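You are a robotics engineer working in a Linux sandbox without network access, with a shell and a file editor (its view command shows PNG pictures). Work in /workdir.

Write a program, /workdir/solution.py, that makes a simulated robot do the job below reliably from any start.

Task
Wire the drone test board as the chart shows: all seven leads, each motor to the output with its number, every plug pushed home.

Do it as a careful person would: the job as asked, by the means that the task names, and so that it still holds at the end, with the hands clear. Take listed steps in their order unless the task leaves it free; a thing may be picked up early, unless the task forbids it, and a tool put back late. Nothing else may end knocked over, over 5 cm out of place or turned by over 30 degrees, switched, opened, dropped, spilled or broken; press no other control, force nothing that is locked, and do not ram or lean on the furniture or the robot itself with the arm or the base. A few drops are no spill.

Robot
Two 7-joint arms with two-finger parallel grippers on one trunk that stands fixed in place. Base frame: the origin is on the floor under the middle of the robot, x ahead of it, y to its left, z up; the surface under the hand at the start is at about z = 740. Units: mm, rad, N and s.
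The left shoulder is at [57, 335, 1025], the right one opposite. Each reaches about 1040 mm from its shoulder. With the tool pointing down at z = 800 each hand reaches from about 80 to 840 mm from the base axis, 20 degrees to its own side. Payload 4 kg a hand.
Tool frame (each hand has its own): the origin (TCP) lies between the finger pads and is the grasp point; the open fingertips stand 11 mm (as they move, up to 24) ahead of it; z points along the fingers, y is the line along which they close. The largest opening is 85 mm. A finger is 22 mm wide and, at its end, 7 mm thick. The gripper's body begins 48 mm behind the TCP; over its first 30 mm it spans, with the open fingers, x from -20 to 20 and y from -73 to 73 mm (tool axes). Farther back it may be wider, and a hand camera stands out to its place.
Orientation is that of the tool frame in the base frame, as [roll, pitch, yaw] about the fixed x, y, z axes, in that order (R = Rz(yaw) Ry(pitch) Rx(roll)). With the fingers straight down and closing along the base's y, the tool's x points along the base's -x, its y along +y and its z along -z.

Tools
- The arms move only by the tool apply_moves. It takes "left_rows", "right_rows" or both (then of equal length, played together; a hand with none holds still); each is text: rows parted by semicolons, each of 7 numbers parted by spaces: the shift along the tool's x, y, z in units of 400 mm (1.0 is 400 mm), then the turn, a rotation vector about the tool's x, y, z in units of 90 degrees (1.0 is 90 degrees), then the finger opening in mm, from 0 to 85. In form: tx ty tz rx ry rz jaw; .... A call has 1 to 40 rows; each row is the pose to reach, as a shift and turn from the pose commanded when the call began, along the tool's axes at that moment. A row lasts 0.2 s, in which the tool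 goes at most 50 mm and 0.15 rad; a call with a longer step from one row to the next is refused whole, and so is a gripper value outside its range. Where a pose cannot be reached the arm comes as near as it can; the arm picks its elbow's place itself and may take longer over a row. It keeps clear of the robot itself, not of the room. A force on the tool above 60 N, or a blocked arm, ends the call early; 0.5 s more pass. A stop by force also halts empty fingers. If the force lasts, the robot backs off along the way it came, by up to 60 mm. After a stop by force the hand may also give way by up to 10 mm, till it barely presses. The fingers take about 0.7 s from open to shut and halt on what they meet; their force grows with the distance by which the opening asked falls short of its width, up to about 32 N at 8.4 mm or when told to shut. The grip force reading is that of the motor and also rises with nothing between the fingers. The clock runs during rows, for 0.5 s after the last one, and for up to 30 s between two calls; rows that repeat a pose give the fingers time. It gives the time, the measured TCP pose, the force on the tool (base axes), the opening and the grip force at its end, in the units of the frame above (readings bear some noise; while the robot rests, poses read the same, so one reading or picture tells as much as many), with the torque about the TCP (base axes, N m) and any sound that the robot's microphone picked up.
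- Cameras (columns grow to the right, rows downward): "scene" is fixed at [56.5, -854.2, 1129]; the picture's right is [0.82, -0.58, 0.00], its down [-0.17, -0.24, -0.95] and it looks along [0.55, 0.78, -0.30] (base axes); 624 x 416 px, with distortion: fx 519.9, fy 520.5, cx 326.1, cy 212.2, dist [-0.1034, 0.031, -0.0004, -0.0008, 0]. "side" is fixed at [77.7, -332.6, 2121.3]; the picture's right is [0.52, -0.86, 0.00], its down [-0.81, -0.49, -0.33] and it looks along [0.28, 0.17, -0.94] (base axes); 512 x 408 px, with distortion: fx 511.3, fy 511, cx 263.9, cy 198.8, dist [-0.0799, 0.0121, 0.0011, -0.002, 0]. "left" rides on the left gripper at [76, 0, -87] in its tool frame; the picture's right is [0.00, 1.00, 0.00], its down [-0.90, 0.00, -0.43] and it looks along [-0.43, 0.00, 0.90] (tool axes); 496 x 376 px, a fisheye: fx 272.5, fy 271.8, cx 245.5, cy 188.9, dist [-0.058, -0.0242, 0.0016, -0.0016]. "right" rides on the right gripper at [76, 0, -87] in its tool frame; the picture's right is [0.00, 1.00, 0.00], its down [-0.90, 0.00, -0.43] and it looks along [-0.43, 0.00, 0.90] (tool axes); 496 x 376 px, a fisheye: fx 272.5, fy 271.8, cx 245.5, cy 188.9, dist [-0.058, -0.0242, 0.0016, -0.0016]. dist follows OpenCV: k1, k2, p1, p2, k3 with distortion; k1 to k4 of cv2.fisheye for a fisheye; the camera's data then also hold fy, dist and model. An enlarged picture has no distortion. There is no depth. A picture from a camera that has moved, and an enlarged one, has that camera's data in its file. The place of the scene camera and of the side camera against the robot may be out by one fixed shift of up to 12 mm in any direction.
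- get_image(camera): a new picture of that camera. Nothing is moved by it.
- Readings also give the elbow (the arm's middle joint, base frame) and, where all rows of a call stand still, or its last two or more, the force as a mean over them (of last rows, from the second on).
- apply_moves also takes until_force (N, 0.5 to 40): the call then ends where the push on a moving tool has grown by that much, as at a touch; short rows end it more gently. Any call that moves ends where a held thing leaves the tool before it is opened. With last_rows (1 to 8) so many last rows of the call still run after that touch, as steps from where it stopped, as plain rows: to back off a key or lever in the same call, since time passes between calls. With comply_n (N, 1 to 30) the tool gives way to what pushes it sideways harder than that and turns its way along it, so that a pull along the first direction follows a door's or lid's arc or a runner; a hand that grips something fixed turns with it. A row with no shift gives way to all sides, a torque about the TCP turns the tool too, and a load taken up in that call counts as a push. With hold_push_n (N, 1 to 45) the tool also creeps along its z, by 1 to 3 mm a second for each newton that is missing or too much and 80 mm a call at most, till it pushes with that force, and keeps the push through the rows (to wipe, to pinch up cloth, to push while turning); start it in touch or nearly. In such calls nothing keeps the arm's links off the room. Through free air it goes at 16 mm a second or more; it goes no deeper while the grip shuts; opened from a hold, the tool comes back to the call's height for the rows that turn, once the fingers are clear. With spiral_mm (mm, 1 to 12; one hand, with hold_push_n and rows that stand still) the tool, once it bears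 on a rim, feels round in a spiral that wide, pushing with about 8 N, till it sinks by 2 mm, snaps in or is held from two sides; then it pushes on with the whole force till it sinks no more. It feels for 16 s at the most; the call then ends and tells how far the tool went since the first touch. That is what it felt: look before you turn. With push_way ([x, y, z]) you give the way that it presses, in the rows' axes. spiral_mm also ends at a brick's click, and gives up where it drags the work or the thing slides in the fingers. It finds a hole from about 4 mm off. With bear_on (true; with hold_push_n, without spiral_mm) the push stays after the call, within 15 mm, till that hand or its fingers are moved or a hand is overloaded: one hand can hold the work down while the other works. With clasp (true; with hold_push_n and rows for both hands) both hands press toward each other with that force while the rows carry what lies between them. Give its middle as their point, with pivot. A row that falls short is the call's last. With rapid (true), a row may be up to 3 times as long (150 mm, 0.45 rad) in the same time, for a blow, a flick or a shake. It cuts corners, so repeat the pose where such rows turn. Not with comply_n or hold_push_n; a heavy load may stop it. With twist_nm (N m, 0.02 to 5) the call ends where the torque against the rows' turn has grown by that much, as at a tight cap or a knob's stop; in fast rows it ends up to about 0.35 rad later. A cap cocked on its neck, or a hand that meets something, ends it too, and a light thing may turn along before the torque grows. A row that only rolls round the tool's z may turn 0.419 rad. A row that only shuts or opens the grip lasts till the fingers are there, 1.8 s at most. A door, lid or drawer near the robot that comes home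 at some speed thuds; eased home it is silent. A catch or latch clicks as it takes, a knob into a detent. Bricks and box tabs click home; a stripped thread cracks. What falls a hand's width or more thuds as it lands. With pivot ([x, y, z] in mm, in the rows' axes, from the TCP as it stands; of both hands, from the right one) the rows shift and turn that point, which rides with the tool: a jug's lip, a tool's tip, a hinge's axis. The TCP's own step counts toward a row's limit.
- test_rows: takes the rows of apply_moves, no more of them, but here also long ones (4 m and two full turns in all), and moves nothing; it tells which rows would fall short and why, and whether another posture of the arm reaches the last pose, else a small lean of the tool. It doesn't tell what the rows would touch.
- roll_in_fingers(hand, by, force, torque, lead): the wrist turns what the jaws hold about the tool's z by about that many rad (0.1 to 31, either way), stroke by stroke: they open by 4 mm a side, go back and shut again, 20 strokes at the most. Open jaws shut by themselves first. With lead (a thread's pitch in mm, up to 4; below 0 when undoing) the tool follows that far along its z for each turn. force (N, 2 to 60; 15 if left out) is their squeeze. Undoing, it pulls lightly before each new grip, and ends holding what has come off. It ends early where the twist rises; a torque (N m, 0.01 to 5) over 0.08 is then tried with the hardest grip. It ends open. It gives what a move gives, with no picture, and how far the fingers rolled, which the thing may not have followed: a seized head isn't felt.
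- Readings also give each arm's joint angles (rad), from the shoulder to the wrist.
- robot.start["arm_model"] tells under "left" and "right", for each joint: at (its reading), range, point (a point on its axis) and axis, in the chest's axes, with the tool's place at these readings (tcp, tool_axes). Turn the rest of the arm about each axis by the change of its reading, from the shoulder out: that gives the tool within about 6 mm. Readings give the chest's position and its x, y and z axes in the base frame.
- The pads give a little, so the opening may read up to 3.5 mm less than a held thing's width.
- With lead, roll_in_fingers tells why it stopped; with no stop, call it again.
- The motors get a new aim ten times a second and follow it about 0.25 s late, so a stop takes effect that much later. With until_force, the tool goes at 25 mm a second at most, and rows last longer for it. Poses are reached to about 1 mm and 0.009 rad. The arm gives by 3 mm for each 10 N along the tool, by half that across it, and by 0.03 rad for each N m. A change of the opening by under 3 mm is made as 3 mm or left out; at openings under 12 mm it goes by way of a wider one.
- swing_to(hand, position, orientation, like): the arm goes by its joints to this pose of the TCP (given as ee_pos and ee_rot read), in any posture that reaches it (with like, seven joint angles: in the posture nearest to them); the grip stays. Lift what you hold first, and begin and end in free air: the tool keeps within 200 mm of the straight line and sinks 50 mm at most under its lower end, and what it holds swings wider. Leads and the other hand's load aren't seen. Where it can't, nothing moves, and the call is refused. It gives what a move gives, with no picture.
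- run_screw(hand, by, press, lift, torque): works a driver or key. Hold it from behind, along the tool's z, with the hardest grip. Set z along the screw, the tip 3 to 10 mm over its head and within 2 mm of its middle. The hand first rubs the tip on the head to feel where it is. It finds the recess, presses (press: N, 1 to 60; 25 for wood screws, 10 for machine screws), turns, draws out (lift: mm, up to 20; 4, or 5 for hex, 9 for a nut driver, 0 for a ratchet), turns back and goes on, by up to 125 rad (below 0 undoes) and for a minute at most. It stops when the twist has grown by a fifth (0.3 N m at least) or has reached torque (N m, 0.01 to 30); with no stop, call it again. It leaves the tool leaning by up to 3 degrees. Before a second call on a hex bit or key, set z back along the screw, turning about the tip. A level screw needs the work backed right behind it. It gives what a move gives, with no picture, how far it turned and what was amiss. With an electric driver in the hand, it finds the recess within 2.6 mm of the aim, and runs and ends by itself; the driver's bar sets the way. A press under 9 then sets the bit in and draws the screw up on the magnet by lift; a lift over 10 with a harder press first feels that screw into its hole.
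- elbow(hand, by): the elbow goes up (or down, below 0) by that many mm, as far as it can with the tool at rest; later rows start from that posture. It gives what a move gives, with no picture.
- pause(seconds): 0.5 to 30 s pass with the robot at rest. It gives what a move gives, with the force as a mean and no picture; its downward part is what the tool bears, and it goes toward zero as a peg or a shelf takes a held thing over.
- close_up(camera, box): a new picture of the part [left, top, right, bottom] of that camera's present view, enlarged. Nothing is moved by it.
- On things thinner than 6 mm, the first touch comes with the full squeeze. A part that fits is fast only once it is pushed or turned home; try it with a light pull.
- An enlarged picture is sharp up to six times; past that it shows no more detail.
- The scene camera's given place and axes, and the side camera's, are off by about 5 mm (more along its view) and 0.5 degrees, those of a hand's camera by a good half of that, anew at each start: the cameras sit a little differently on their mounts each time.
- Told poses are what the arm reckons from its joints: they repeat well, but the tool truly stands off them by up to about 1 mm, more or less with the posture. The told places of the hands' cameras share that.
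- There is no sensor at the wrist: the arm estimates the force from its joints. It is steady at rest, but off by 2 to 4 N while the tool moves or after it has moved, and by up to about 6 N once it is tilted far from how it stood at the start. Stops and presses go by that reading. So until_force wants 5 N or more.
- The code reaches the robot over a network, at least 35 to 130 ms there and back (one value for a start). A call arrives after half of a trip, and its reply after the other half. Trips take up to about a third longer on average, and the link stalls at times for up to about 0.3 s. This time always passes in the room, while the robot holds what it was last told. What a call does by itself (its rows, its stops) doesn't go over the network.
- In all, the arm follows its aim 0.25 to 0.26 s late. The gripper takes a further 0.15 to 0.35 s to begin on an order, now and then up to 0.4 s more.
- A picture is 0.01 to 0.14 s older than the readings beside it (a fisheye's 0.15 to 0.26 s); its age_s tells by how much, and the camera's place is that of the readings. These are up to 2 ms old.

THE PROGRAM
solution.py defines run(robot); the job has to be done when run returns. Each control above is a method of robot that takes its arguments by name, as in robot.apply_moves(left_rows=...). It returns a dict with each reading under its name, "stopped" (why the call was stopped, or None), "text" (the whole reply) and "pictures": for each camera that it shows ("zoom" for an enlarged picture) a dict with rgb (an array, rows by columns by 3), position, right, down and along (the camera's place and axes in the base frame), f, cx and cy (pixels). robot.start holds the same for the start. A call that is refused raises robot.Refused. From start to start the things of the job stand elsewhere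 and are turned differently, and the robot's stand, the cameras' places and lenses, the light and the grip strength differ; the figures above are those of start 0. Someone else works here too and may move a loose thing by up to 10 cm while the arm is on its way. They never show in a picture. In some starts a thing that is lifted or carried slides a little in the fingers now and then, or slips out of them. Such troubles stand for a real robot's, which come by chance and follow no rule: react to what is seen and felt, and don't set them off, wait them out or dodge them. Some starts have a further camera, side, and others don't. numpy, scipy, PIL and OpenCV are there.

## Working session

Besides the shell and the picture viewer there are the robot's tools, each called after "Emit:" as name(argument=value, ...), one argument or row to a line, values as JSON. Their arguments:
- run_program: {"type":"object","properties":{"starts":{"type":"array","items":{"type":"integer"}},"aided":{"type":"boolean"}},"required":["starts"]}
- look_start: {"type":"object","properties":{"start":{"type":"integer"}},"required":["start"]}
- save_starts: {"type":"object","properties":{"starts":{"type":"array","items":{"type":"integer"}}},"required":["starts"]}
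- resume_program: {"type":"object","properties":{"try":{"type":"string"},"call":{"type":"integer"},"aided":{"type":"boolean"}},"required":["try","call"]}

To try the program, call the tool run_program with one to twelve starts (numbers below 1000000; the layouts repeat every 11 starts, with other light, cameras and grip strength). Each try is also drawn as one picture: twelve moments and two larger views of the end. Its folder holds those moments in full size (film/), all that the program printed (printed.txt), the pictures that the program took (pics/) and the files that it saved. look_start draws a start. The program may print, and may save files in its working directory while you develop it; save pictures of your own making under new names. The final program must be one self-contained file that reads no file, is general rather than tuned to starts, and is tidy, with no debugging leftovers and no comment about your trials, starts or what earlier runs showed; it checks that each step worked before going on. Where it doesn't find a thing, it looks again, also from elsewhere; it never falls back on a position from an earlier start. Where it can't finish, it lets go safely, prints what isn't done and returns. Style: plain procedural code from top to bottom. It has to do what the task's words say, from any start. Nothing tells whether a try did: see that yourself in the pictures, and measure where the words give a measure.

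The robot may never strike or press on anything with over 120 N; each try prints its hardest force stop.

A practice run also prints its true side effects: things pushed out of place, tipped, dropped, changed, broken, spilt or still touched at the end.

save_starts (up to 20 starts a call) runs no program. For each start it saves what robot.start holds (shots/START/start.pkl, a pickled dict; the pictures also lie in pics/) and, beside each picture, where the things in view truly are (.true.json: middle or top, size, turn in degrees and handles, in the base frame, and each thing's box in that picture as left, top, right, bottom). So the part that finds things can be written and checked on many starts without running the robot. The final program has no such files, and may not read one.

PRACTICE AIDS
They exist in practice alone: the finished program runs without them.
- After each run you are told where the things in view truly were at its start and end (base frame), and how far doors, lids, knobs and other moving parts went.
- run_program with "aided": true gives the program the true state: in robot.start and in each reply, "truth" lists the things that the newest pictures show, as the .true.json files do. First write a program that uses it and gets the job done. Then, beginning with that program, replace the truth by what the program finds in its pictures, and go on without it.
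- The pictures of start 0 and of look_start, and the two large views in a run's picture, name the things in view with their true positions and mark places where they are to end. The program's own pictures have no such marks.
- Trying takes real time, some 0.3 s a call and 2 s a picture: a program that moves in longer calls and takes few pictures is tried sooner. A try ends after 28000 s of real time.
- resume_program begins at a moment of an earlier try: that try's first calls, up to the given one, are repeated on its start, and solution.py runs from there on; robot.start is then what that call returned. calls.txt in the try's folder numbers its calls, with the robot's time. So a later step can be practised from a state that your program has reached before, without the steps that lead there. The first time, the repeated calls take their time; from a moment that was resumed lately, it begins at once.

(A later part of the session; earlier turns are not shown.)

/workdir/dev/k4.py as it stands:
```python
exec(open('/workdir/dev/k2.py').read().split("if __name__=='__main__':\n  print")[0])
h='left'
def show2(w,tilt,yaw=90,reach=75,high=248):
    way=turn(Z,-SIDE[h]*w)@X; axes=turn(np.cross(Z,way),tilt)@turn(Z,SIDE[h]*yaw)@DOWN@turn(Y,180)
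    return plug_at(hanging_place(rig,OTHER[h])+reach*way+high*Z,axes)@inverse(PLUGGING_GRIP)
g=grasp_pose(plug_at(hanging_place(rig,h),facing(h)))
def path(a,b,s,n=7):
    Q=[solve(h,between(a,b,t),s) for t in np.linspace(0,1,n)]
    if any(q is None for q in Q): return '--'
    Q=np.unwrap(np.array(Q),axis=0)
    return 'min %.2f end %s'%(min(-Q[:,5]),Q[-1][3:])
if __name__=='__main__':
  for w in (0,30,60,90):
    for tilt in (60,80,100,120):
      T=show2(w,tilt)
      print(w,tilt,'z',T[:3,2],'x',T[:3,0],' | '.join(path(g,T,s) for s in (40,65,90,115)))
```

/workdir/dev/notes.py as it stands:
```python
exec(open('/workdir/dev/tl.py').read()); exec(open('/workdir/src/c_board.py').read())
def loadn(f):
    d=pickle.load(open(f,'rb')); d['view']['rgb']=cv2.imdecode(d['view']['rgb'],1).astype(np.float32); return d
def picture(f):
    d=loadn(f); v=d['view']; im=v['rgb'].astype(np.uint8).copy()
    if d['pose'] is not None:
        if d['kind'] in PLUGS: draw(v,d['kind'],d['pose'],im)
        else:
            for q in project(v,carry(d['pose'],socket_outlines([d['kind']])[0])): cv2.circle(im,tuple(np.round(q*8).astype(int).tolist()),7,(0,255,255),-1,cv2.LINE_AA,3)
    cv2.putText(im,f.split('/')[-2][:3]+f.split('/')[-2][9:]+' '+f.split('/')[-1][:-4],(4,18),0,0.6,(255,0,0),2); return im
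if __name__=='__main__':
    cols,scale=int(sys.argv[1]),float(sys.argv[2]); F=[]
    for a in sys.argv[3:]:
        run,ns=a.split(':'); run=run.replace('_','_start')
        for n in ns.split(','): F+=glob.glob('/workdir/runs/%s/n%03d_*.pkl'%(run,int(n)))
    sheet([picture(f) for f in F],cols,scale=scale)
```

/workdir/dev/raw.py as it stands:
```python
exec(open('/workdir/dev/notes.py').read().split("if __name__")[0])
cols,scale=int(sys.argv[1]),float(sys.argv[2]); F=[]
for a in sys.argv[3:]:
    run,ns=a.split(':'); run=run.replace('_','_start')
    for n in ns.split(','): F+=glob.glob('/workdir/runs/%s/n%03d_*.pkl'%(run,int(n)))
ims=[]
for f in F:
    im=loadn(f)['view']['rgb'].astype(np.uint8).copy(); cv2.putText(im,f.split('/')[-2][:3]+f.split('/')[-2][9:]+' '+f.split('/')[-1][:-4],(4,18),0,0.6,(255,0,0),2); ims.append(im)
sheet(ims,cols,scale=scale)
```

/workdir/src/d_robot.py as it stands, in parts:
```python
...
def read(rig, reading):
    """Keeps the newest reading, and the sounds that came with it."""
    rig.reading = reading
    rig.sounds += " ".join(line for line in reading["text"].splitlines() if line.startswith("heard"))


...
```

View /workdir/runs/018_start0/film.png

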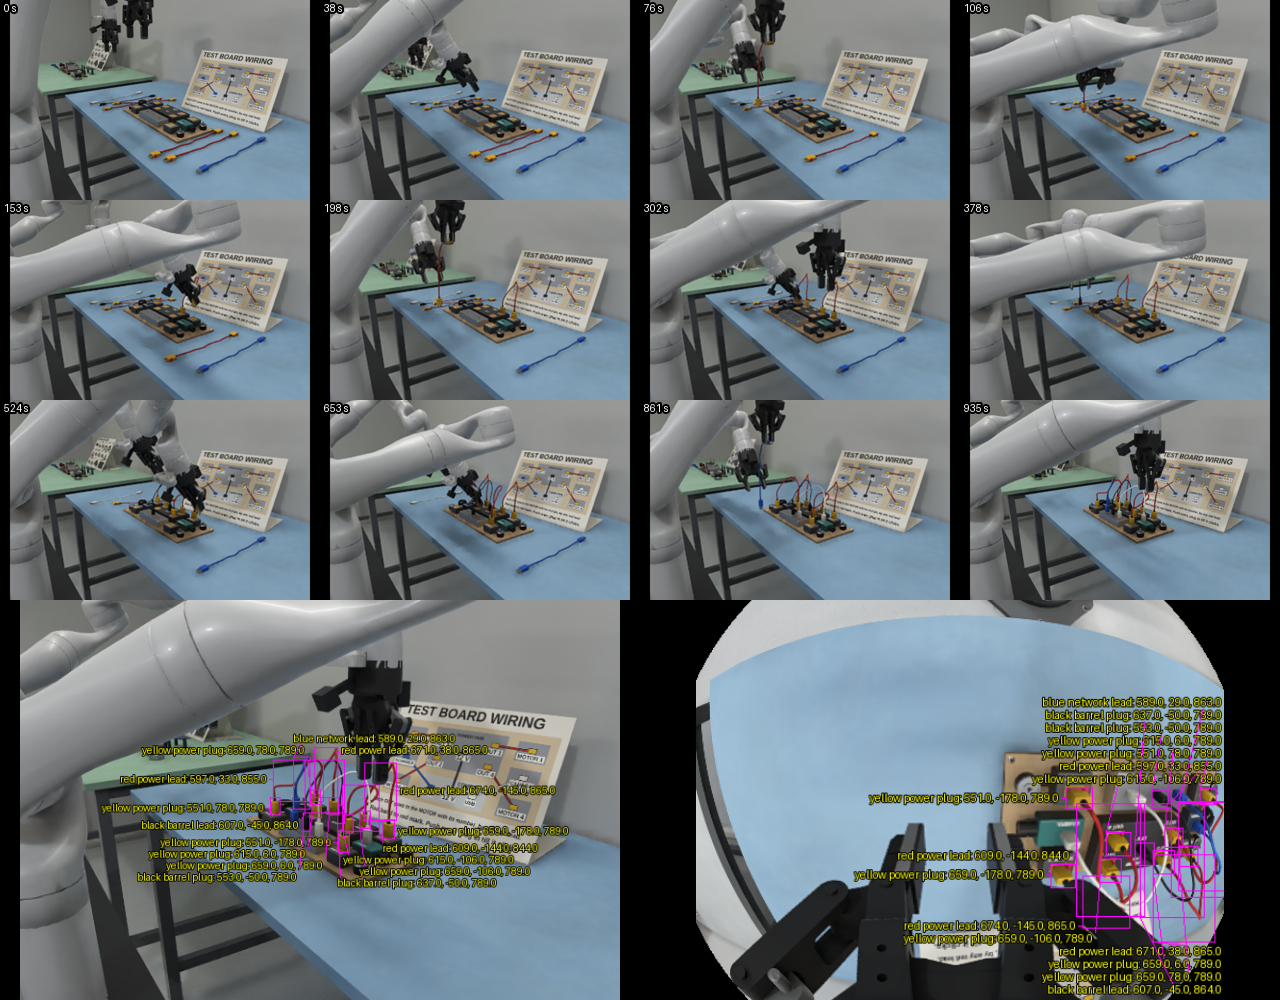

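```bash
cd /workdir; tail -qn1 runs/018_start*/log.txt; grep -n "TROUBLE\|seated" runs/018_start5/log.txt | cut -c1-150; L=$(grep -n TROUBLE runs/018_start5/log.txt | head -1 | cut -d: -f1); sed -n "$((L-8)),$((L+50))p" runs/018_start5/log.txt | cut -c1-200
```

```text
real 1042 s
real 1052 s
real 1023 s
real 1037 s
real 1221 s
real 1196 s
86:t=158.4 c=83 seated OUT 1 
116:t=192.0 c=99 seated MOTOR 1 
158:t=271.7 c=145 TROUBLE stopped in row 28 (left hand): the held thing left the tool; the commanded pose is now the measured one grip={'left': 'good'
171:t=300.9 c=159 TROUBLE the hanging plug's pose is not to be made out grip={'left': None, 'right': 'good'}
251:t=432.1 c=228 seated OUT 3 
275:t=451.8 c=242 seated MOTOR 3 
337:t=546.0 c=299 seated hub 12 V 
359:t=564.3 c=312 seated computer 12 V 
427:t=670.8 c=375 seated OUT 4 
455:t=698.7 c=390 seated MOTOR 4 
467:t=711.8 c=400 TROUBLE the left hand ended 22 mm and 1 degrees short of its goal grip={'left': None, 'right': None}
483:t=731.2 c=414 TROUBLE the left hand ended 20 mm and 0 degrees short of its goal grip={'left': None, 'right': None}
499:t=750.2 c=428 TROUBLE the left hand ended 23 mm and 0 degrees short of its goal grip={'left': None, 'right': None}
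515:t=769.5 c=442 TROUBLE the left hand ended 22 mm and 1 degrees short of its goal grip={'left': None, 'right': None}
531:t=788.5 c=456 TROUBLE the left hand ended 22 mm and 0 degrees short of its goal grip={'left': None, 'right': None}
551:t=816.5 c=474 TROUBLE the left hand ended 22 mm and 0 degrees short of its goal grip={'left': None, 'right': None}
567:t=836.4 c=488 TROUBLE the left hand ended 13 mm and 0 degrees short of its goal grip={'left': None, 'right': None}
583:t=854.7 c=502 TROUBLE the left hand ended 22 mm and 0 degrees short of its goal grip={'left': None, 'right': None}
603:t=883.7 c=520 TROUBLE the left hand ended 14 mm and 1 degrees short of its goal grip={'left': None, 'right': None}
623:t=911.2 c=538 TROUBLE the left hand ended 43 mm and 2 degrees short of its goal grip={'left': None, 'right': None}
691:t=1015.5 c=601 seated USB 
711:t=1031.4 c=613 seated CAMERA 
773:t=1126.3 c=670 seated LAN 
797:t=1144.6 c=684 seated SCANNER 
n028 t=258.2 c=139 second red at [425.9 -38.3 835.8] axis [-0.08  0.04 -1.  ] yaw -243 TRUE [-1.  -0.7 -0.1] tilt 5/5 share=0.88 band=1.61
  c140 t=261.8 apply  r [447.1 -72.9 894.9] q=[ 1.6 -2.2 -1.4  0.8] sw=97 F=[2.1, -0.9, -0.4] w=59.5
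n029 t=261.8 c=141 closer red at [425.9 -38.4 835.7] axis [-0.08  0.04 -1.  ] yaw -243 TRUE [-1.1 -0.8  0.8] tilt 5/5 share=0.91
  c142 t=263.8 apply  r [430.5 -44.7 851.3] q=[ 1.7 -2.1 -1.3  0.8] sw=96 F=[1.3, -1.0, -0.7] w=59.5
  c143 t=265.1 apply  r [431.  -44.9 852.2] q=[ 1.7 -2.1 -1.3  0.8] sw=96 F=[1.5, -0.3, -1.1] w=20.8
n030 t=265.1 c=144 held red at [426.7 -40.2 836.2] axis [-0.08  0.04 -1.  ] yaw -243 TRUE [-3.  -0.9  1.4] tilt 5/5 share=0.79 moved=[-0.1 -0.4  0.4 -0.1 -0.1  0. ] grip=[ 0.2 -0.4  0.5 -0.1 -0.1  0. 
  c145 t=271.7 apply  l [503.5  88.1 980.7] q=[ 1.9 -1.8 -1.2 -1.7] sw=45 F=[0.7, -1.7, -1.5] w=0.0 | r [503.7 -87.9 979.8] q=[ 1.9 -1.9 -1.1 -1.7] sw=38 F=[-0.7, 0.4, 0.2] w=21.2
     >> stopped in row 28 (left hand): the held thing left the tool; the commanded pose is now the measured one
t=271.7 c=145 TROUBLE stopped in row 28 (left hand): the held thing left the tool; the commanded pose is now the measured one grip={'left': 'good', 'right': 'good'}
  c146 t=273.3 pause {'seconds': 1} 
  c147 t=274.6 apply  l [503.4  88.  980.6] q=[ 1.9 -1.8 -1.2 -1.7] sw=45 F=[0.7, -1.8, -1.4] w=34.8
  c148 t=276.0 apply  l [ 472.    88.9 1031.8] q=[ 1.9 -2.  -1.3 -1.6] sw=42 F=[0.0, -1.2, -1.1] w=34.8
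  c149 t=278.2 apply  l [504.5 309.9 964.9] q=[ 1.6 -2.2 -1.5 -0.9] sw=66 F=[0.7, -2.0, -1.4] w=34.8
  c150 t=280.7 elbow {'hand': 'right', 'by': -195.92339325296845} r [503.6 -87.5 979.7] q=[ 1.9 -1.5 -1.9 -1.8] sw=88 F=[-0.3, -0.5, 0.2] w=21.2
  c151 t=285.3 apply  r [ 464.8  -47.4 1100.2] q=[ 1.5 -2.  -1.7  0.1] sw=115 F=[1.0, -0.5, -0.6] w=20.8
  c152 t=286.6 elbow {'hand': 'right', 'by': 64.93625425108229} r [ 465.1  -47.6 1100.4] q=[ 1.5 -2.2 -1.5  0.2] sw=97 F=[1.4, -0.4, -0.5] w=20.8
  c153 t=291.0 apply  l [444.4  82.3 919.3] q=[ 1.9 -1.9 -1.2  0.1] sw=96 F=[0.6, 0.0, -2.8] w=60.1 | r [ 502.7   53.6 1071.2] q=[ 2.3 -0.4 -0.9  0.6] sw=93 F=[-0.1, -0.7, 0.1] w=21.2
  c154 t=297.6 pause {'seconds': 6.0} 
n031 t=297.6 c=157 hanging red at [464.3  59.3 830.2] axis [ 0.  0. -1.] yaw -90 TRUE [-0.3 -1.3  1.2] tilt 14/0 swing=0.0
  c158 t=300.9 apply  l [443.   98.7 907.5] q=[ 2.2 -1.7 -1.1 -0.6] sw=84 F=[0.5, -2.3, -2.4] w=60.1
n032 t=300.9 c=159 second red at [465.2  58.7 829.1] axis [-0.16 -0.12 -0.98] yaw -114 TRUE [ 0.8 -1.5  0.1] tilt 14/12 share=0.34 band=0.38
t=300.9 c=159 TROUBLE the hanging plug's pose is not to be made out grip={'left': None, 'right': 'good'}
  c160 t=303.1 pause {'seconds': 1} 
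  c161 t=304.7 apply  l [427.8 126.9 990. ] q=[ 2.1 -1.9 -1.2 -0.5] sw=87 F=[-0.1, -1.3, -4.2] w=60.1
  c162 t=307.5 apply  l [505.6 309.9 965.7] q=[ 1.6 -2.2 -1.6 -0.9] sw=68 F=[2.5, -3.1, -0.8] w=60.1
  c163 t=309.4 apply  r [ 501.8  112.9 1071.9] q=[ 2.2 -0.4 -1.   0.5] sw=90 F=[1.3, -0.7, -1.0] w=20.8
  c164 t=313.0 pause {'seconds': 3} 
  c165 t=318.4 apply  r [ 445.4 -201.7  791.5] q=[ 2.  -1.7 -1.6  0.1] sw=86 F=[0.5, -0.2, -1.0] w=20.8
  c166 t=319.6 apply  r [ 445.4 -201.7  791.6] q=[ 2.  -1.7 -1.6  0.1] sw=86 F=[0.6, -0.2, -0.7] w=34.8
  c167 t=321.6 apply  r [ 445.5 -202.9  989.7] q=[ 1.7 -2.1 -1.8  0.2] sw=82 F=[0.5, 0.6, -0.8] w=34.8
     >> heard: thud
  c168 t=324.9 apply  r [ 505.  -309.6  965. ] q=[ 1.6 -2.2 -1.5 -0.9] sw=65 F=[1.0, -0.1, -0.5] w=34.8
  c169 t=326.3 apply  l [504.7 310.  964.6] q=[ 1.6 -2.2 -1.6 -0.9] sw=68 F=[0.9, -0.5, 1.1] w=84.8 | r [ 505.1 -309.5  965.2] q=[ 1.6 -2.2 -1.5 -0.9] sw=65 F=[0.9, -0.2, -0.5] w=85.2
n033 t=326.3 c=170 survey None found=[(0.46, 504.0, 271.0), (0.31, 791.0, 281.0)]
n034 t=326.3 c=171 survey None found=[(0.55, 536.0, -376.0), (0.17, 705.0, -61.0), (0.16, 810.0, -368.0)]
  c172 t=329.1 apply  l [505.1 310.1 965.1] q=[ 1.6 -2.2 -1.6 -0.9] sw=68 F=[0.6, -0.7, -0.7] w=84.8 | r [ 535.3 -377.   964.5] q=[ 1.5 -2.2 -1.6 -0.7] sw=67 F=[-0.1, -0.1, -0.1] w=85.2
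  c173 t=331.0 apply  r [ 535.9 -376.2  844.9] q=[ 1.7 -2.  -1.4 -0.8] sw=67 F=[-0.1, 0.3, 0.0] w=34.8
n035 t=331.0 c=174 lying red at [ 535.5 -376.2  746.3] axis [-1.   -0.04  0.08] yaw 2 TRUE [-1.4  0.3  0.4] tilt 90/86 merits=[0.96 0.98 0.98 0.39 0.35 0.26] edge=False room=1.0 band=-1.04
  c175 t=333.4 apply  r [ 535.5 -376.2  781. ] q=[ 1.7 -1.9 -1.3 -0.8] sw=67 F=[0.0, 0.3, -0.5] w=32.0
  c176 t=335.0 apply {'until_force': 8} r [ 535.9 -376.3  766. ] q=[ 1.7 -1.9 -1.3 -0.8] sw=67 F=[1.0, 0.1, 0.8] w=32.0
  c177 t=336.2 apply  r [ 535.9 -376.3  766. ] q=[ 1.7 -1.9 -1.3 -0.8] sw=67 F=[1.0, 0.2, 0.9] w=21.2
  c178 t=339.2 apply  r [ 604.5 -373.4 1090. ] q=[ 0.9 -2.2 -1.9 -0.4] sw=66 F=[1.5, -0.5, -1.8] w=21.2
  c179 t=342.4 apply  r [ 449.5 -389.5 1089.9] q=[ 1.5 -2.3 -1.8  0.9] sw=70 F=[0.6, 0.4, -0.8] w=20.8
  c180 t=346.4 apply  l [444.7  81.8 920.1] q=[ 1.9 -1.9 -1.3  0.1] sw=98 F=[-0.6, 0.3, -3.5] w=60.1 | r [ 445.8  -70.  1085.1] q=[ 1.3 -2.4 -1.7  0.4] sw=57 F=[0.4, -0.5, -1.0] w=20.8
  c181 t=347.6 elbow {'hand': 'left', 'by': 59.91868462820294} l [444.9  82.  920.2] q=[ 1.9 -2.  -1.1  0.2] sw=87 F=[0.7, 0.5, -3.6] w=60.1
  c182 t=354.1 pause {'seconds': 6.0} 
n036 t=354.1 c=185 hanging red at [446.4  21.4 830.2] axis [ 0.  0. -1.] yaw -90 TRUE [ 3.6 -0.4 -0.8] tilt 1/0 swing=0.0
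  c186 t=357.5 apply  l [425.5  60.7 906.8] q=[ 2.2 -1.8 -0.7 -0.7] sw=57 F=[-0.2, -0.4, -3.4] w=60.1
n037 t=357.5 c=187 second red at [446.4  24.5 831.8] axis [-0.    0.02 -1.  ] yaw -91 TRUE [ 0.5 -0.4  0.8] tilt 1/1 share=0.86 band=1.72
  c188 t=360.3 apply  l [447.2  60.  894.8] q=[ 1.9 -2.  -1.   0.2] sw=82 F=[-0.9, 0.5, -3.4] w=60.1
n038 t=360.3 c=189 closer red at [445.9  25.2 832. ] axis [ 0.    0.02 -1.  ] yaw -91 TRUE [ 0.8 -0.9  0. ] tilt 1/1 share=0.87
  c190 t=362.4 apply  l [446.2  32.3 847.9] q=[ 1.9 -1.9 -0.9  0.1] sw=79 F=[0.3, -1.2, -3.2] w=60.1
  c191 t=363.9 apply  l [446.3  31.5 848.7] q=[ 1.9 -1.9 -0.9  0.1] sw=79 F=[-0.2, -0.8, -3.5] w=20.8
n039 t=363.9 c=192 held red at [445.8  24.3 831.2] axis [ 0.01  0.02 -1.  ] yaw -91 TRUE [ 1.7  0.2 -0.8] tilt 1/1 share=0.77 moved=[ 0.2 -0.2  1.6 -0.1  0.1 -0. ] grip=[-0.4 -0.2  1.4 -0.1 -0.  -0. ]
  c193 t=365.4 elbow {'hand': 'left', 'by': -76.91674947079129} l [446.2  31.5 848.5] q=[ 1.9 -1.7 -1.1  0. ] sw=93 F=[-0.2, -0.6, -2.3] w=20.8
  c194 t=369.4 apply  l [ 503.3  -52.6 1070.7] q=[ 2.3 -0.4 -0.9  0.5] sw=89 F=[-1.5, -1.6, -8.5] w=21.2 | r [ 449.5 -140.   891. ] q=[ 1.8 -2.2 -1.3  0.3] sw=57 F=[0.3, -0.7, 0.3] w=20.8
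  c195 t=370.8 apply  r [ 449.5 -140.   891. ] q=[ 1.8 -2.2 -1.3  0.3] sw=57 F=[0.2, -0.7, -0.1] w=59.5
  c196 t=372.1 apply  r [ 449.8 -190.5  930.1] q=[ 1.8 -2.3 -1.4  0.4] sw=57 F=[0.5, 0.9, 0.8] w=59.5
  c197 t=374.7 apply  l [ 502.3  -53.6 1072. ] q=[ 2.3 -0.4 -0.9  0.5] sw=88 F=[-2.3, -0.3, -8.0] w=21.2 | r [443.9 -81.5 918.1] q=[ 1.9 -2.2 -0.9  0.4] sw=72 F=[1.6, -1.1, -0.4] w=59.5
```

```bash
cd /workdir; grep -n "TROUBLE\|seated\| lying\|second\|survey\|miss\|nothing" runs/018_start4/log.txt | sed -n '14,75p' | cut -c1-210
```

```text
131:n022 t=211.5 c=114 second red at [443.8 -24.2 824.8] axis [ 0.   -0.02 -1.  ] yaw 89 TRUE [ 0.8 -0.2 -0.2] tilt 1/1 share=0.88 band=1.78
143:  c126 t=235.9 pause {'seconds': 6.0} 
146:n026 t=239.3 c=131 second red at [428.1  37.1 834.2] axis [-0.1  -0.06 -0.99] yaw -119 TRUE [-0.5 -0.8  0.3] tilt 6/6 share=0.85 band=1.28
180:t=273.0 c=154 seated OUT 3 
204:t=291.0 c=168 seated MOTOR 3 
206:n035 t=293.0 c=170 survey None found=[(0.38, 420.0, 286.0), (0.28, 702.0, 289.0), (0.28, 713.0, 289.0), (0.23, 654.0, 449.0), (0.22, 353.0, 587.0), (0.22, 655.0, 171.0), (0.21, 664.0, 172.0), (0.17, 697.0, 
207:n036 t=293.0 c=171 survey None found=[(0.24, 654.0, -459.0), (0.19, 596.0, -187.0), (0.17, 701.0, -454.0), (0.17, 651.0, -159.0), (0.16, 681.0, -498.0)]
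210:n037 t=299.0 c=174 lying black at [349.2 575.3 745.6] axis [-0.19  0.98 -0.02] yaw -79 merits=[0.25 0.24 0.2  0.15 0.12 0.13] edge=False room=0.47 band=-0.02
214:n038 t=305.9 c=178 lying black at [423.6 286.  743.6] axis [-1.   -0.02  0.01] yaw 1 TRUE [ 1.4  0.1 -0.4] tilt 90/90 merits=[1.17 1.17 1.17 0.96 0.94 0.95] edge=False room=1.0 band=0.0
222:  c186 t=329.4 pause {'seconds': 6.0} 
225:n040 t=332.7 c=191 second black at [444.9  15.6 813.8] axis [-0.    0.04 -1.  ] yaw 90 TRUE [ 1.6 -0.2 -1.3] tilt 2/2 share=0.9 band=-0.01
237:  c203 t=357.9 pause {'seconds': 6.0} 
240:n044 t=361.3 c=208 second black at [456.7  42.4 823.3] axis [-0.07 -0.07 -1.  ] yaw -123 TRUE [ 0.9 -1.5 -1.7] tilt 5/5 share=0.89 band=-0.01
251:t=376.3 c=217 TROUBLE stopped in row 4 (right hand): the held thing left the tool; the commanded pose is now the measured one grip={'left': 'good', 'right': 'good'}
252:  c218 t=377.9 pause {'seconds': 1} 
260:  c226 t=402.0 pause {'seconds': 6.0} 
261:n049 t=402.0 c=229 miss black at [445.  -30.  830.1] axis [ 0.  0. -1.] yaw 90 
262:  c230 t=406.7 pause {'seconds': 3.0} 
263:n050 t=406.7 c=233 miss black at [445.  -30.  830.1] axis [ 0.  0. -1.] yaw 90 
264:  c234 t=411.3 pause {'seconds': 3.0} 
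265:n051 t=411.3 c=237 miss black at [445.  -30.  830.1] axis [ 0.  0. -1.] yaw 90 
266:t=411.3 c=237 TROUBLE the hanging plug is not to be made out grip={'left': 'good', 'right': None}
267:  c238 t=414.0 pause {'seconds': 1} 
271:  c242 t=425.0 pause {'seconds': 3} 
277:n052 t=438.8 c=248 survey None found=[(0.48, 444.0, 93.0), (0.23, 652.0, 454.0), (0.22, 353.0, 587.0), (0.21, 665.0, 447.0), (0.21, 665.0, 172.0), (0.21, 655.0, 169.0), (0.16, 700.0, 451.0), (0.16, 699.0, 1
278:n053 t=438.8 c=249 survey None found=[(0.35, 449.0, -143.0), (0.24, 654.0, -458.0), (0.2, 651.0, -160.0), (0.18, 597.0, -188.0), (0.16, 701.0, -453.0), (0.16, 682.0, -498.0)]
281:n054 t=444.1 c=252 lying black at [444.9  94.  746.1] axis [0.98 0.18 0.04] yaw -169 TRUE [ 1.8 -0.7 -0.8] tilt 90/88 merits=[1.08 1.08 1.07 0.86 0.86 0.86] edge=False room=1.0 band=-0.02
287:t=454.9 c=257 TROUBLE the fingers missed the plug grip={'left': None, 'right': None}
288:  c258 t=456.4 pause {'seconds': 1} 
295:n055 t=468.4 c=265 survey None found=[(0.45, 445.0, 94.0), (0.23, 652.0, 457.0), (0.22, 352.0, 588.0), (0.22, 657.0, 171.0), (0.21, 667.0, 172.0), (0.17, 700.0, 453.0), (0.16, 701.0, 169.0), (0.16, 679.0, 4
296:n056 t=468.4 c=266 survey None found=[(0.35, 448.0, -144.0), (0.24, 651.0, -457.0), (0.22, 597.0, -187.0), (0.21, 665.0, -450.0), (0.19, 652.0, -159.0), (0.16, 678.0, -497.0), (0.16, 698.0, -453.0)]
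299:n057 t=474.4 c=269 lying black at [349.3 573.1 745.6] axis [-0.21  0.98  0.05] yaw -78 merits=[0.25 0.26 0.24 0.16 0.16 0.15] edge=False room=0.46 band=-0.02
303:n058 t=481.2 c=273 lying black at [ 448.5 -140.4  745.4] axis [-0.42 -0.91 -0.05] yaw 65 TRUE [ 2.6 -1.3  0.1] tilt 90/87 merits=[0.56 0.69 0.67 0.58 0.63 0.62] edge=False room=0.98 band=0.0
311:  c281 t=505.6 pause {'seconds': 6.0} 
314:n060 t=508.9 c=286 second black at [437.8 -32.  835.7] axis [ 0.13 -0.17 -0.98] yaw -43 share=0.18 band=-0.01
315:t=508.9 c=286 TROUBLE the hanging plug's pose is not to be made out grip={'left': None, 'right': 'flat'}
316:  c287 t=510.9 pause {'seconds': 1} 
321:  c292 t=527.0 pause {'seconds': 6.0} 
324:n062 t=530.5 c=297 second black at [426.2 -31.7 831.7] axis [ 0.02 -0.05 -1.  ] yaw -147 share=0.1 band=0.04
325:t=530.5 c=297 TROUBLE the hanging plug's pose is not to be made out grip={'left': None, 'right': 'flat'}
326:  c298 t=532.4 pause {'seconds': 1} 
330:  c302 t=542.3 pause {'seconds': 3} 
336:n063 t=554.8 c=308 survey None found=[(0.39, 410.0, 25.0), (0.23, 652.0, 455.0), (0.22, 666.0, 172.0), (0.22, 656.0, 170.0), (0.22, 353.0, 585.0), (0.17, 698.0, 170.0), (0.16, 700.0, 451.0), (0.16, 678.0, 4
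337:n064 t=554.8 c=309 survey None found=[(0.25, 447.0, -201.0), (0.24, 655.0, -458.0), (0.22, 596.0, -191.0), (0.17, 704.0, -454.0), (0.16, 681.0, -498.0), (0.16, 652.0, -159.0), (0.15, 686.0, -186.0)]
340:n065 t=560.7 c=312 lying black at [409.6  24.6 746.2] axis [ 1.   -0.04  0.  ] yaw -183 TRUE [ 1.4  1.3 -0.5] tilt 90/90 merits=[1.11 1.11 1.05 1.01 1.   0.64] edge=False room=1.0 band=0.01
346:t=572.1 c=317 TROUBLE the fingers missed the plug grip={'left': None, 'right': None}
347:  c318 t=573.7 pause {'seconds': 1} 
354:n066 t=586.2 c=325 survey None found=[(0.38, 409.0, 25.0), (0.23, 652.0, 456.0), (0.21, 353.0, 587.0), (0.21, 656.0, 170.0), (0.21, 666.0, 172.0), (0.17, 697.0, 451.0), (0.16, 699.0, 169.0), (0.16, 677.0, 4
355:n067 t=586.2 c=326 survey None found=[(0.25, 447.0, -201.0), (0.24, 652.0, -460.0), (0.21, 666.0, -453.0), (0.21, 596.0, -189.0), (0.18, 651.0, -160.0), (0.17, 699.0, -455.0), (0.16, 679.0, -499.0)]
358:n068 t=592.1 c=329 lying black at [349.5 576.  745.6] axis [-0.19  0.98 -0.02] yaw -79 merits=[0.26 0.25 0.23 0.16 0.17 0.17] edge=False room=0.48 band=-0.02
362:n069 t=598.9 c=333 lying black at [ 445.5 -200.7  747.5] axis [ 0.02 -0.99 -0.12] yaw 0 TRUE [-0.5 -0.7  0.3] tilt 84/83 merits=[0.71 0.73 0.76 0.72 0.75 0.8 ] edge=True room=0.89 band=-0.01
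371:  c342 t=624.1 pause {'seconds': 6.0} 
374:n071 t=627.5 c=347 second black at [429.8 -26.2 835.1] axis [ 0.05 -0.01 -1.  ] yaw -63 TRUE [ 2.2  9.3 -1.6] tilt 46/3 share=0.14 band=-0.01
375:t=627.5 c=347 TROUBLE the hanging plug's pose is not to be made out grip={'left': None, 'right': 'flat'}
376:  c348 t=629.5 pause {'seconds': 1} 
380:  c352 t=644.4 pause {'seconds': 6.0} 
383:n073 t=647.7 c=357 second black at [429.  -25.2 834.8] axis [ 0. -0. -1.] yaw -88 TRUE [ 8.   8.2 -2.2] tilt 46/0 share=0.13 band=0.0
384:t=647.7 c=357 TROUBLE the hanging plug's pose is not to be made out grip={'left': None, 'right': 'flat'}
385:  c358 t=649.8 pause {'seconds': 1} 
389:  c362 t=659.9 pause {'seconds': 3} 
395:n074 t=671.9 c=368 survey None found=[(0.4, 414.0, 30.0), (0.23, 649.0, 457.0), (0.22, 353.0, 587.0), (0.22, 653.0, 172.0), (0.21, 663.0, 449.0), (0.21, 663.0, 174.0), (0.16, 693.0, 452.0), (0.16, 693.0, 17
396:n075 t=671.9 c=369 survey None found=[(0.26, 446.0, -200.0), (0.24, 596.0, -187.0), (0.24, 652.0, -461.0), (0.18, 650.0, -161.0), (0.17, 700.0, -456.0), (0.16, 679.0, -501.0)]
```

```bash
cd /workdir; python3 dev/raw.py 4 0.62 018_4:49,52,54,58,59,60,63,71 018_5:31,32; sed -n '246,262p;282,287p' runs/018_start4/log.txt | cut -c1-200
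```

```text
  c214 t=374.8 apply  l [502.6  88.1 980.1] q=[ 1.9 -1.9 -1.1 -1.7] sw=41 F=[-1.3, -0.7, -1.6] w=12.9 | r [502.7 -87.9 980.2] q=[ 1.9 -1.9 -1.1 -1.7] sw=41 F=[0.8, 1.3, -1.2] w=13.3
n047 t=374.8 c=215 held black at [509.9  88.9 964.1] axis [ 0.  0. -1.] yaw -0 TRUE [-0.1 -0.9 -0.9] tilt 0/0 share=0.87 moved=[-0.  -0.   0.1  0.1 -0.   0. ] grip=[-0.3  0.5 -0.1 -0.1 -0.3  0. ]
n048 t=374.8 c=216 held black at [508.6 -87.4 963.7] axis [ 0. -0. -1.] yaw 0 TRUE [ 0.6 -0.6 -1.3] tilt 0/0 share=0.79 moved=[ 0.1 -0.1  0.   0.3  0.  -0. ] grip=[ 0.5  0.4  1.4  0.2 -0.3 -0. ]
  c217 t=376.3 apply  l [580.5 112.4 968.9] q=[ 1.8 -1.8 -1.1 -1.5] sw=45 F=[-1.2, -0.1, -0.7] w=12.9 | r [599.3 -59.  970.1] q=[ 1.6 -1.8 -1.2 -1.5] sw=47 F=[0.4, 1.4, -1.8] w=0.0
     >> stopped in row 4 (right hand): the held thing left the tool; the commanded pose is now the measured one
t=376.3 c=217 TROUBLE stopped in row 4 (right hand): the held thing left the tool; the commanded pose is now the measured one grip={'left': 'good', 'right': 'good'}
  c218 t=377.9 pause {'seconds': 1} 
  c219 t=379.2 apply  r [599.5 -59.2 970.3] q=[ 1.6 -1.8 -1.2 -1.5] sw=47 F=[-0.2, 1.3, -0.2] w=34.7
  c220 t=380.6 apply  r [ 568.2  -58.7 1021.4] q=[ 1.6 -1.9 -1.2 -1.4] sw=45 F=[0.6, 0.9, -2.6] w=34.7
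  c221 t=382.8 apply  r [ 504.4 -310.4  965.3] q=[ 1.6 -2.3 -1.5 -0.8] sw=61 F=[0.5, 1.5, 0.2] w=34.7
  c222 t=385.0 elbow {'hand': 'left', 'by': -174.75516500545413} l [580.6 112.1 968.7] q=[ 1.8 -1.4 -1.7 -1.5] sw=88 F=[-0.5, -0.2, -0.8] w=12.9
  c223 t=389.7 apply  l [ 465.2   47.3 1100.6] q=[ 1.5 -2.  -1.7  0.1] sw=116 F=[1.5, -0.5, -0.8] w=12.9
  c224 t=391.1 elbow {'hand': 'left', 'by': 65.34822142527838} l [ 465.6   47.5 1100.9] q=[ 1.5 -2.2 -1.5  0.2] sw=97 F=[-0.5, -1.8, -1.6] w=12.9
  c225 t=395.4 apply  l [ 502.4  -53.7 1071. ] q=[ 2.3 -0.4 -0.9  0.6] sw=92 F=[-1.8, -1.3, -1.3] w=13.3 | r [444.9 -82.  916.9] q=[ 1.9 -2.  -1.1  0.2] sw=90 F=[0.1, -0.2, -1.1] w=60.1
  c226 t=402.0 pause {'seconds': 6.0} 
n049 t=402.0 c=229 miss black at [445.  -30.  830.1] axis [ 0.  0. -1.] yaw 90 
  c230 t=406.7 pause {'seconds': 3.0} 
  c253 t=449.6 apply  l [445.6  93.8 808. ] q=[ 1.8 -1.8 -1.5  1.1] sw=83 F=[-0.6, -0.8, 1.3] w=25.0
  c254 t=450.9 apply  l [444.9  93.6 780.9] q=[ 1.8 -1.7 -1.5  1.3] sw=84 F=[-0.8, 0.8, 1.3] w=25.0
  c255 t=452.5 apply {'until_force': 8} l [445.7  94.5 765.4] q=[ 1.8 -1.7 -1.5  1.3] sw=84 F=[-0.1, -1.2, 1.2] w=25.0
  c256 t=453.7 apply  l [445.7  94.5 765.4] q=[ 1.8 -1.7 -1.5  1.3] sw=84 F=[-0.2, -1.2, 1.3] w=16.8
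  c257 t=454.9 apply  l [445.7  94.4 765.5] q=[ 1.8 -1.7 -1.5  1.3] sw=84 F=[-0.2, -1.2, 1.2] w=25.4
t=454.9 c=257 TROUBLE the fingers missed the plug grip={'left': None, 'right': None}
```

View /workdir/v/a.png

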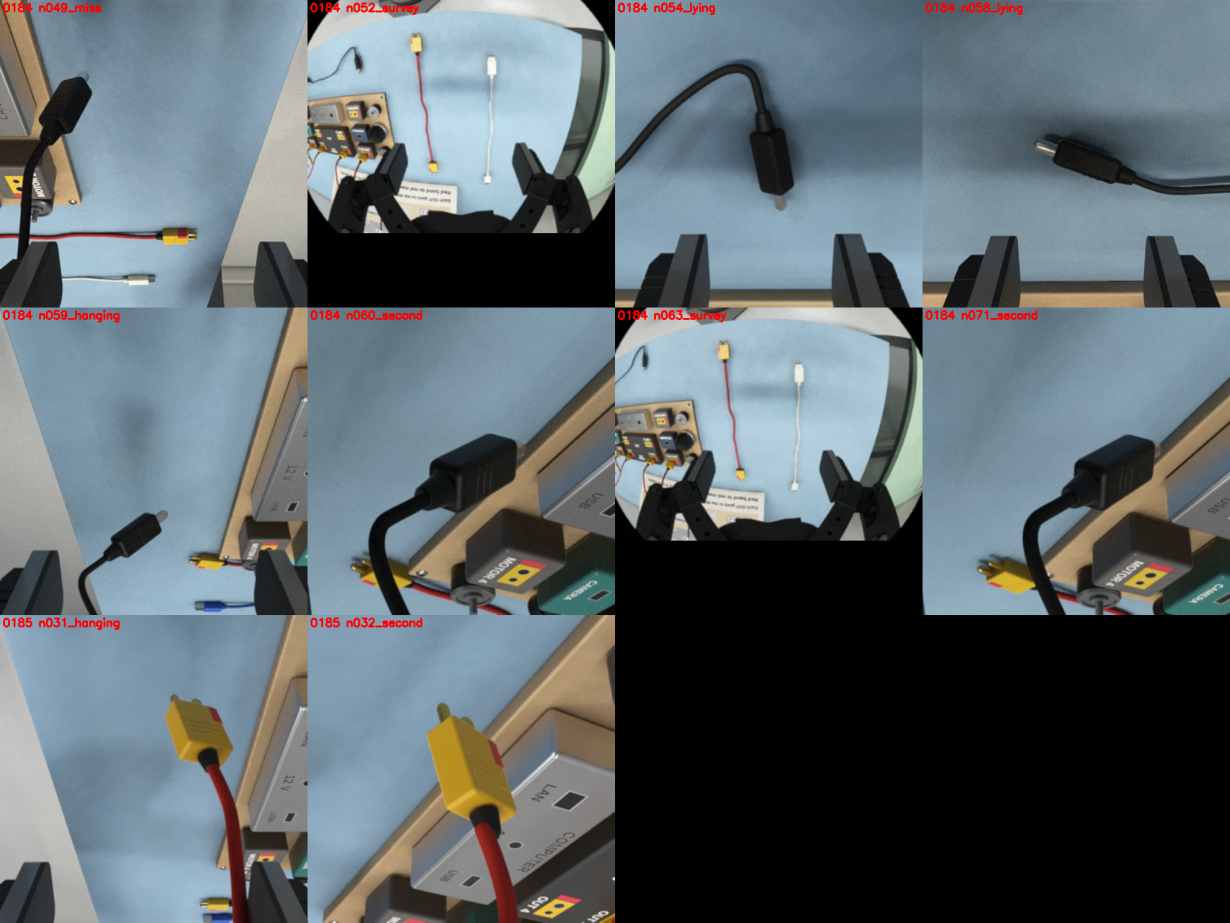

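```bash
cd /workdir; grep " board " runs/018_start4/log.txt runs/018_start5/log.txt | cut -c1-250; sed -n '236,238p' runs/018_start4/calls.txt; cat > dev/k7.py <<'E'
exec(open('/workdir/dev/k4.py').read().split("if __name__=='__main__':\n  for w")[0])
for w,tilt,yaw,reach,high in ((28,85,85,78,240),(28,60,90,65,265),(28,40,90,50,280),(28,20,90,30,285),(45,40,90,50,280),(60,40,90,50,280),(45,20,90,30,285),(0,0,90,0,288),(0,0,110,0,288),(0,0,70,0,288)):
    T=show2(w,tilt,yaw,reach,high)
    print(w,tilt,yaw,'z',T[:3,2],'x',T[:3,0],' | '.join(path(g,T,s) for s in (65,85,105,130)))
E
python3 dev/k7.py
```

```text
runs/018_start4/log.txt:t=52.9 c=20 board board=[604.5 -49.8 776.1   0.    0.   -0.2] left=[ 0.6 -1.2 -5.6  0.2 -0.1  0.1] right=[ 0.3 -0.9 -1.6 -0.2  0.   0. ]
runs/018_start5/log.txt:t=55.7 c=20 board board=[605.2 -50.1 776.2   0.    0.    0.1] left=[-0.4 -0.  -3.4  0.2 -0.   0.1] right=[ 0.9  0.9 -1.3 -0.3  0.1  0.1]
236 411.6 s close_up
237 411.9 s close_up
238 414.0 s pause
[[-3.1 -2.2 -3.1  0.  -3.1 -2.  -3.1]
 [ 3.1  2.2  3.1  2.5  3.1  2.   3.1]]
28 85 85 z [ 0.5 -0.8 -0.1] x [0.8 0.5 0.4] min 0.66 end [ 2.3 -0.1 -0.8 -0. ] | min 0.85 end [ 2.3 -0.4 -0.9  0.4] | min 1.02 end [ 2.3 -0.5 -1.   0.8] | min 1.29 end [ 2.3 -0.6 -1.3  1.2]
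28 60 90 z [ 0.5 -0.8  0.2] x [0.6 0.5 0.6] min 0.69 end [ 2.3  0.5 -1.2  0.1] | min 0.99 end [ 2.3  0.3 -1.   0.4] | min 0.96 end [ 2.3  0.1 -1.   0.8] | min 0.98 end [ 2.3 -0.1 -1.   1.4]
28 40 90 z [ 0.4 -0.8  0.5] x [0.4 0.6 0.7] min 0.69 end [ 2.2  1.  -1.3  0.1] | min 0.99 end [ 2.2  1.  -1.   0.3] | min 0.78 end [ 2.2  0.8 -0.8  0.6] | min 0.53 end [ 2.2  0.4 -0.5  1.2]
28 20 90 z [ 0.2 -0.7  0.7] x [0.2 0.8 0.6] min 0.69 end [ 2.   1.4 -1.4  0.1] | min 0.99 end [ 2.   1.5 -1.1  0.2] | min 0.79 end [ 2.   1.6 -0.8  0.2] | min 0.38 end [ 2.   1.8 -0.4  0.1]
45 40 90 z [ 0.3 -0.9  0.4] x [0.3 0.5 0.8] min 0.69 end [ 2.2  1.  -1.1  0.1] | min 0.78 end [ 2.2  1.  -0.8  0.3] | min 0.53 end [ 2.2  0.7 -0.5  0.7] | min 0.40 end [ 2.2 -0.1 -0.4  1.7]
60 40 90 z [ 0.2 -0.9  0.4] x [0.3 0.4 0.9] min 0.69 end [ 2.1  1.2 -0.9  0.1] | min 0.59 end [ 2.1  1.1 -0.6  0.3] | min 0.32 end [ 2.1  0.7 -0.3  0.8] | min 0.32 end [ 2.1 -0.6 -0.3  2.2]
45 20 90 z [ 0.2 -0.7  0.7] x [0.2 0.7 0.7] min 0.69 end [ 2.   1.4 -1.3  0.1] | min 0.99 end [ 2.   1.5 -1.   0.1] | min 0.67 end [ 2.   1.7 -0.7  0.1] | min 0.27 end [ 2.   2.  -0.3 -0.1]
0 0 90 z [-0.  -0.5  0.8] x [0.  0.8 0.5] min 0.69 end [ 1.8 -4.6 -1.6  0.1] | min 0.99 end [ 1.8 -4.4 -1.3  0. ] | min 1.02 end [ 1.8 -4.2 -1.  -0.1] | min 0.73 end [ 1.8 -3.7 -0.7 -0.4]
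0 0 110 z [ 0.2 -0.5  0.8] x [-0.3  0.8  0.5] min 0.69 end [ 1.9  1.5 -1.7  0.6] | min 0.99 end [ 1.9  1.7 -1.4  0.6] | min 1.05 end [ 1.9  1.8 -1.   0.5] | min 0.67 end [ 1.9  2.1 -0.7  0.3]
0 0 70 z [-0.2 -0.5  0.8] x [0.3 0.8 0.5] min 0.69 end [ 1.6 -4.4 -1.6 -0.4] | min 0.99 end [ 1.6 -4.2 -1.4 -0.5] | min 1.15 end [ 1.6 -3.9 -1.1 -0.7] | min 0.95 end [ 1.6 -3.5 -0.9 -1. ]
```

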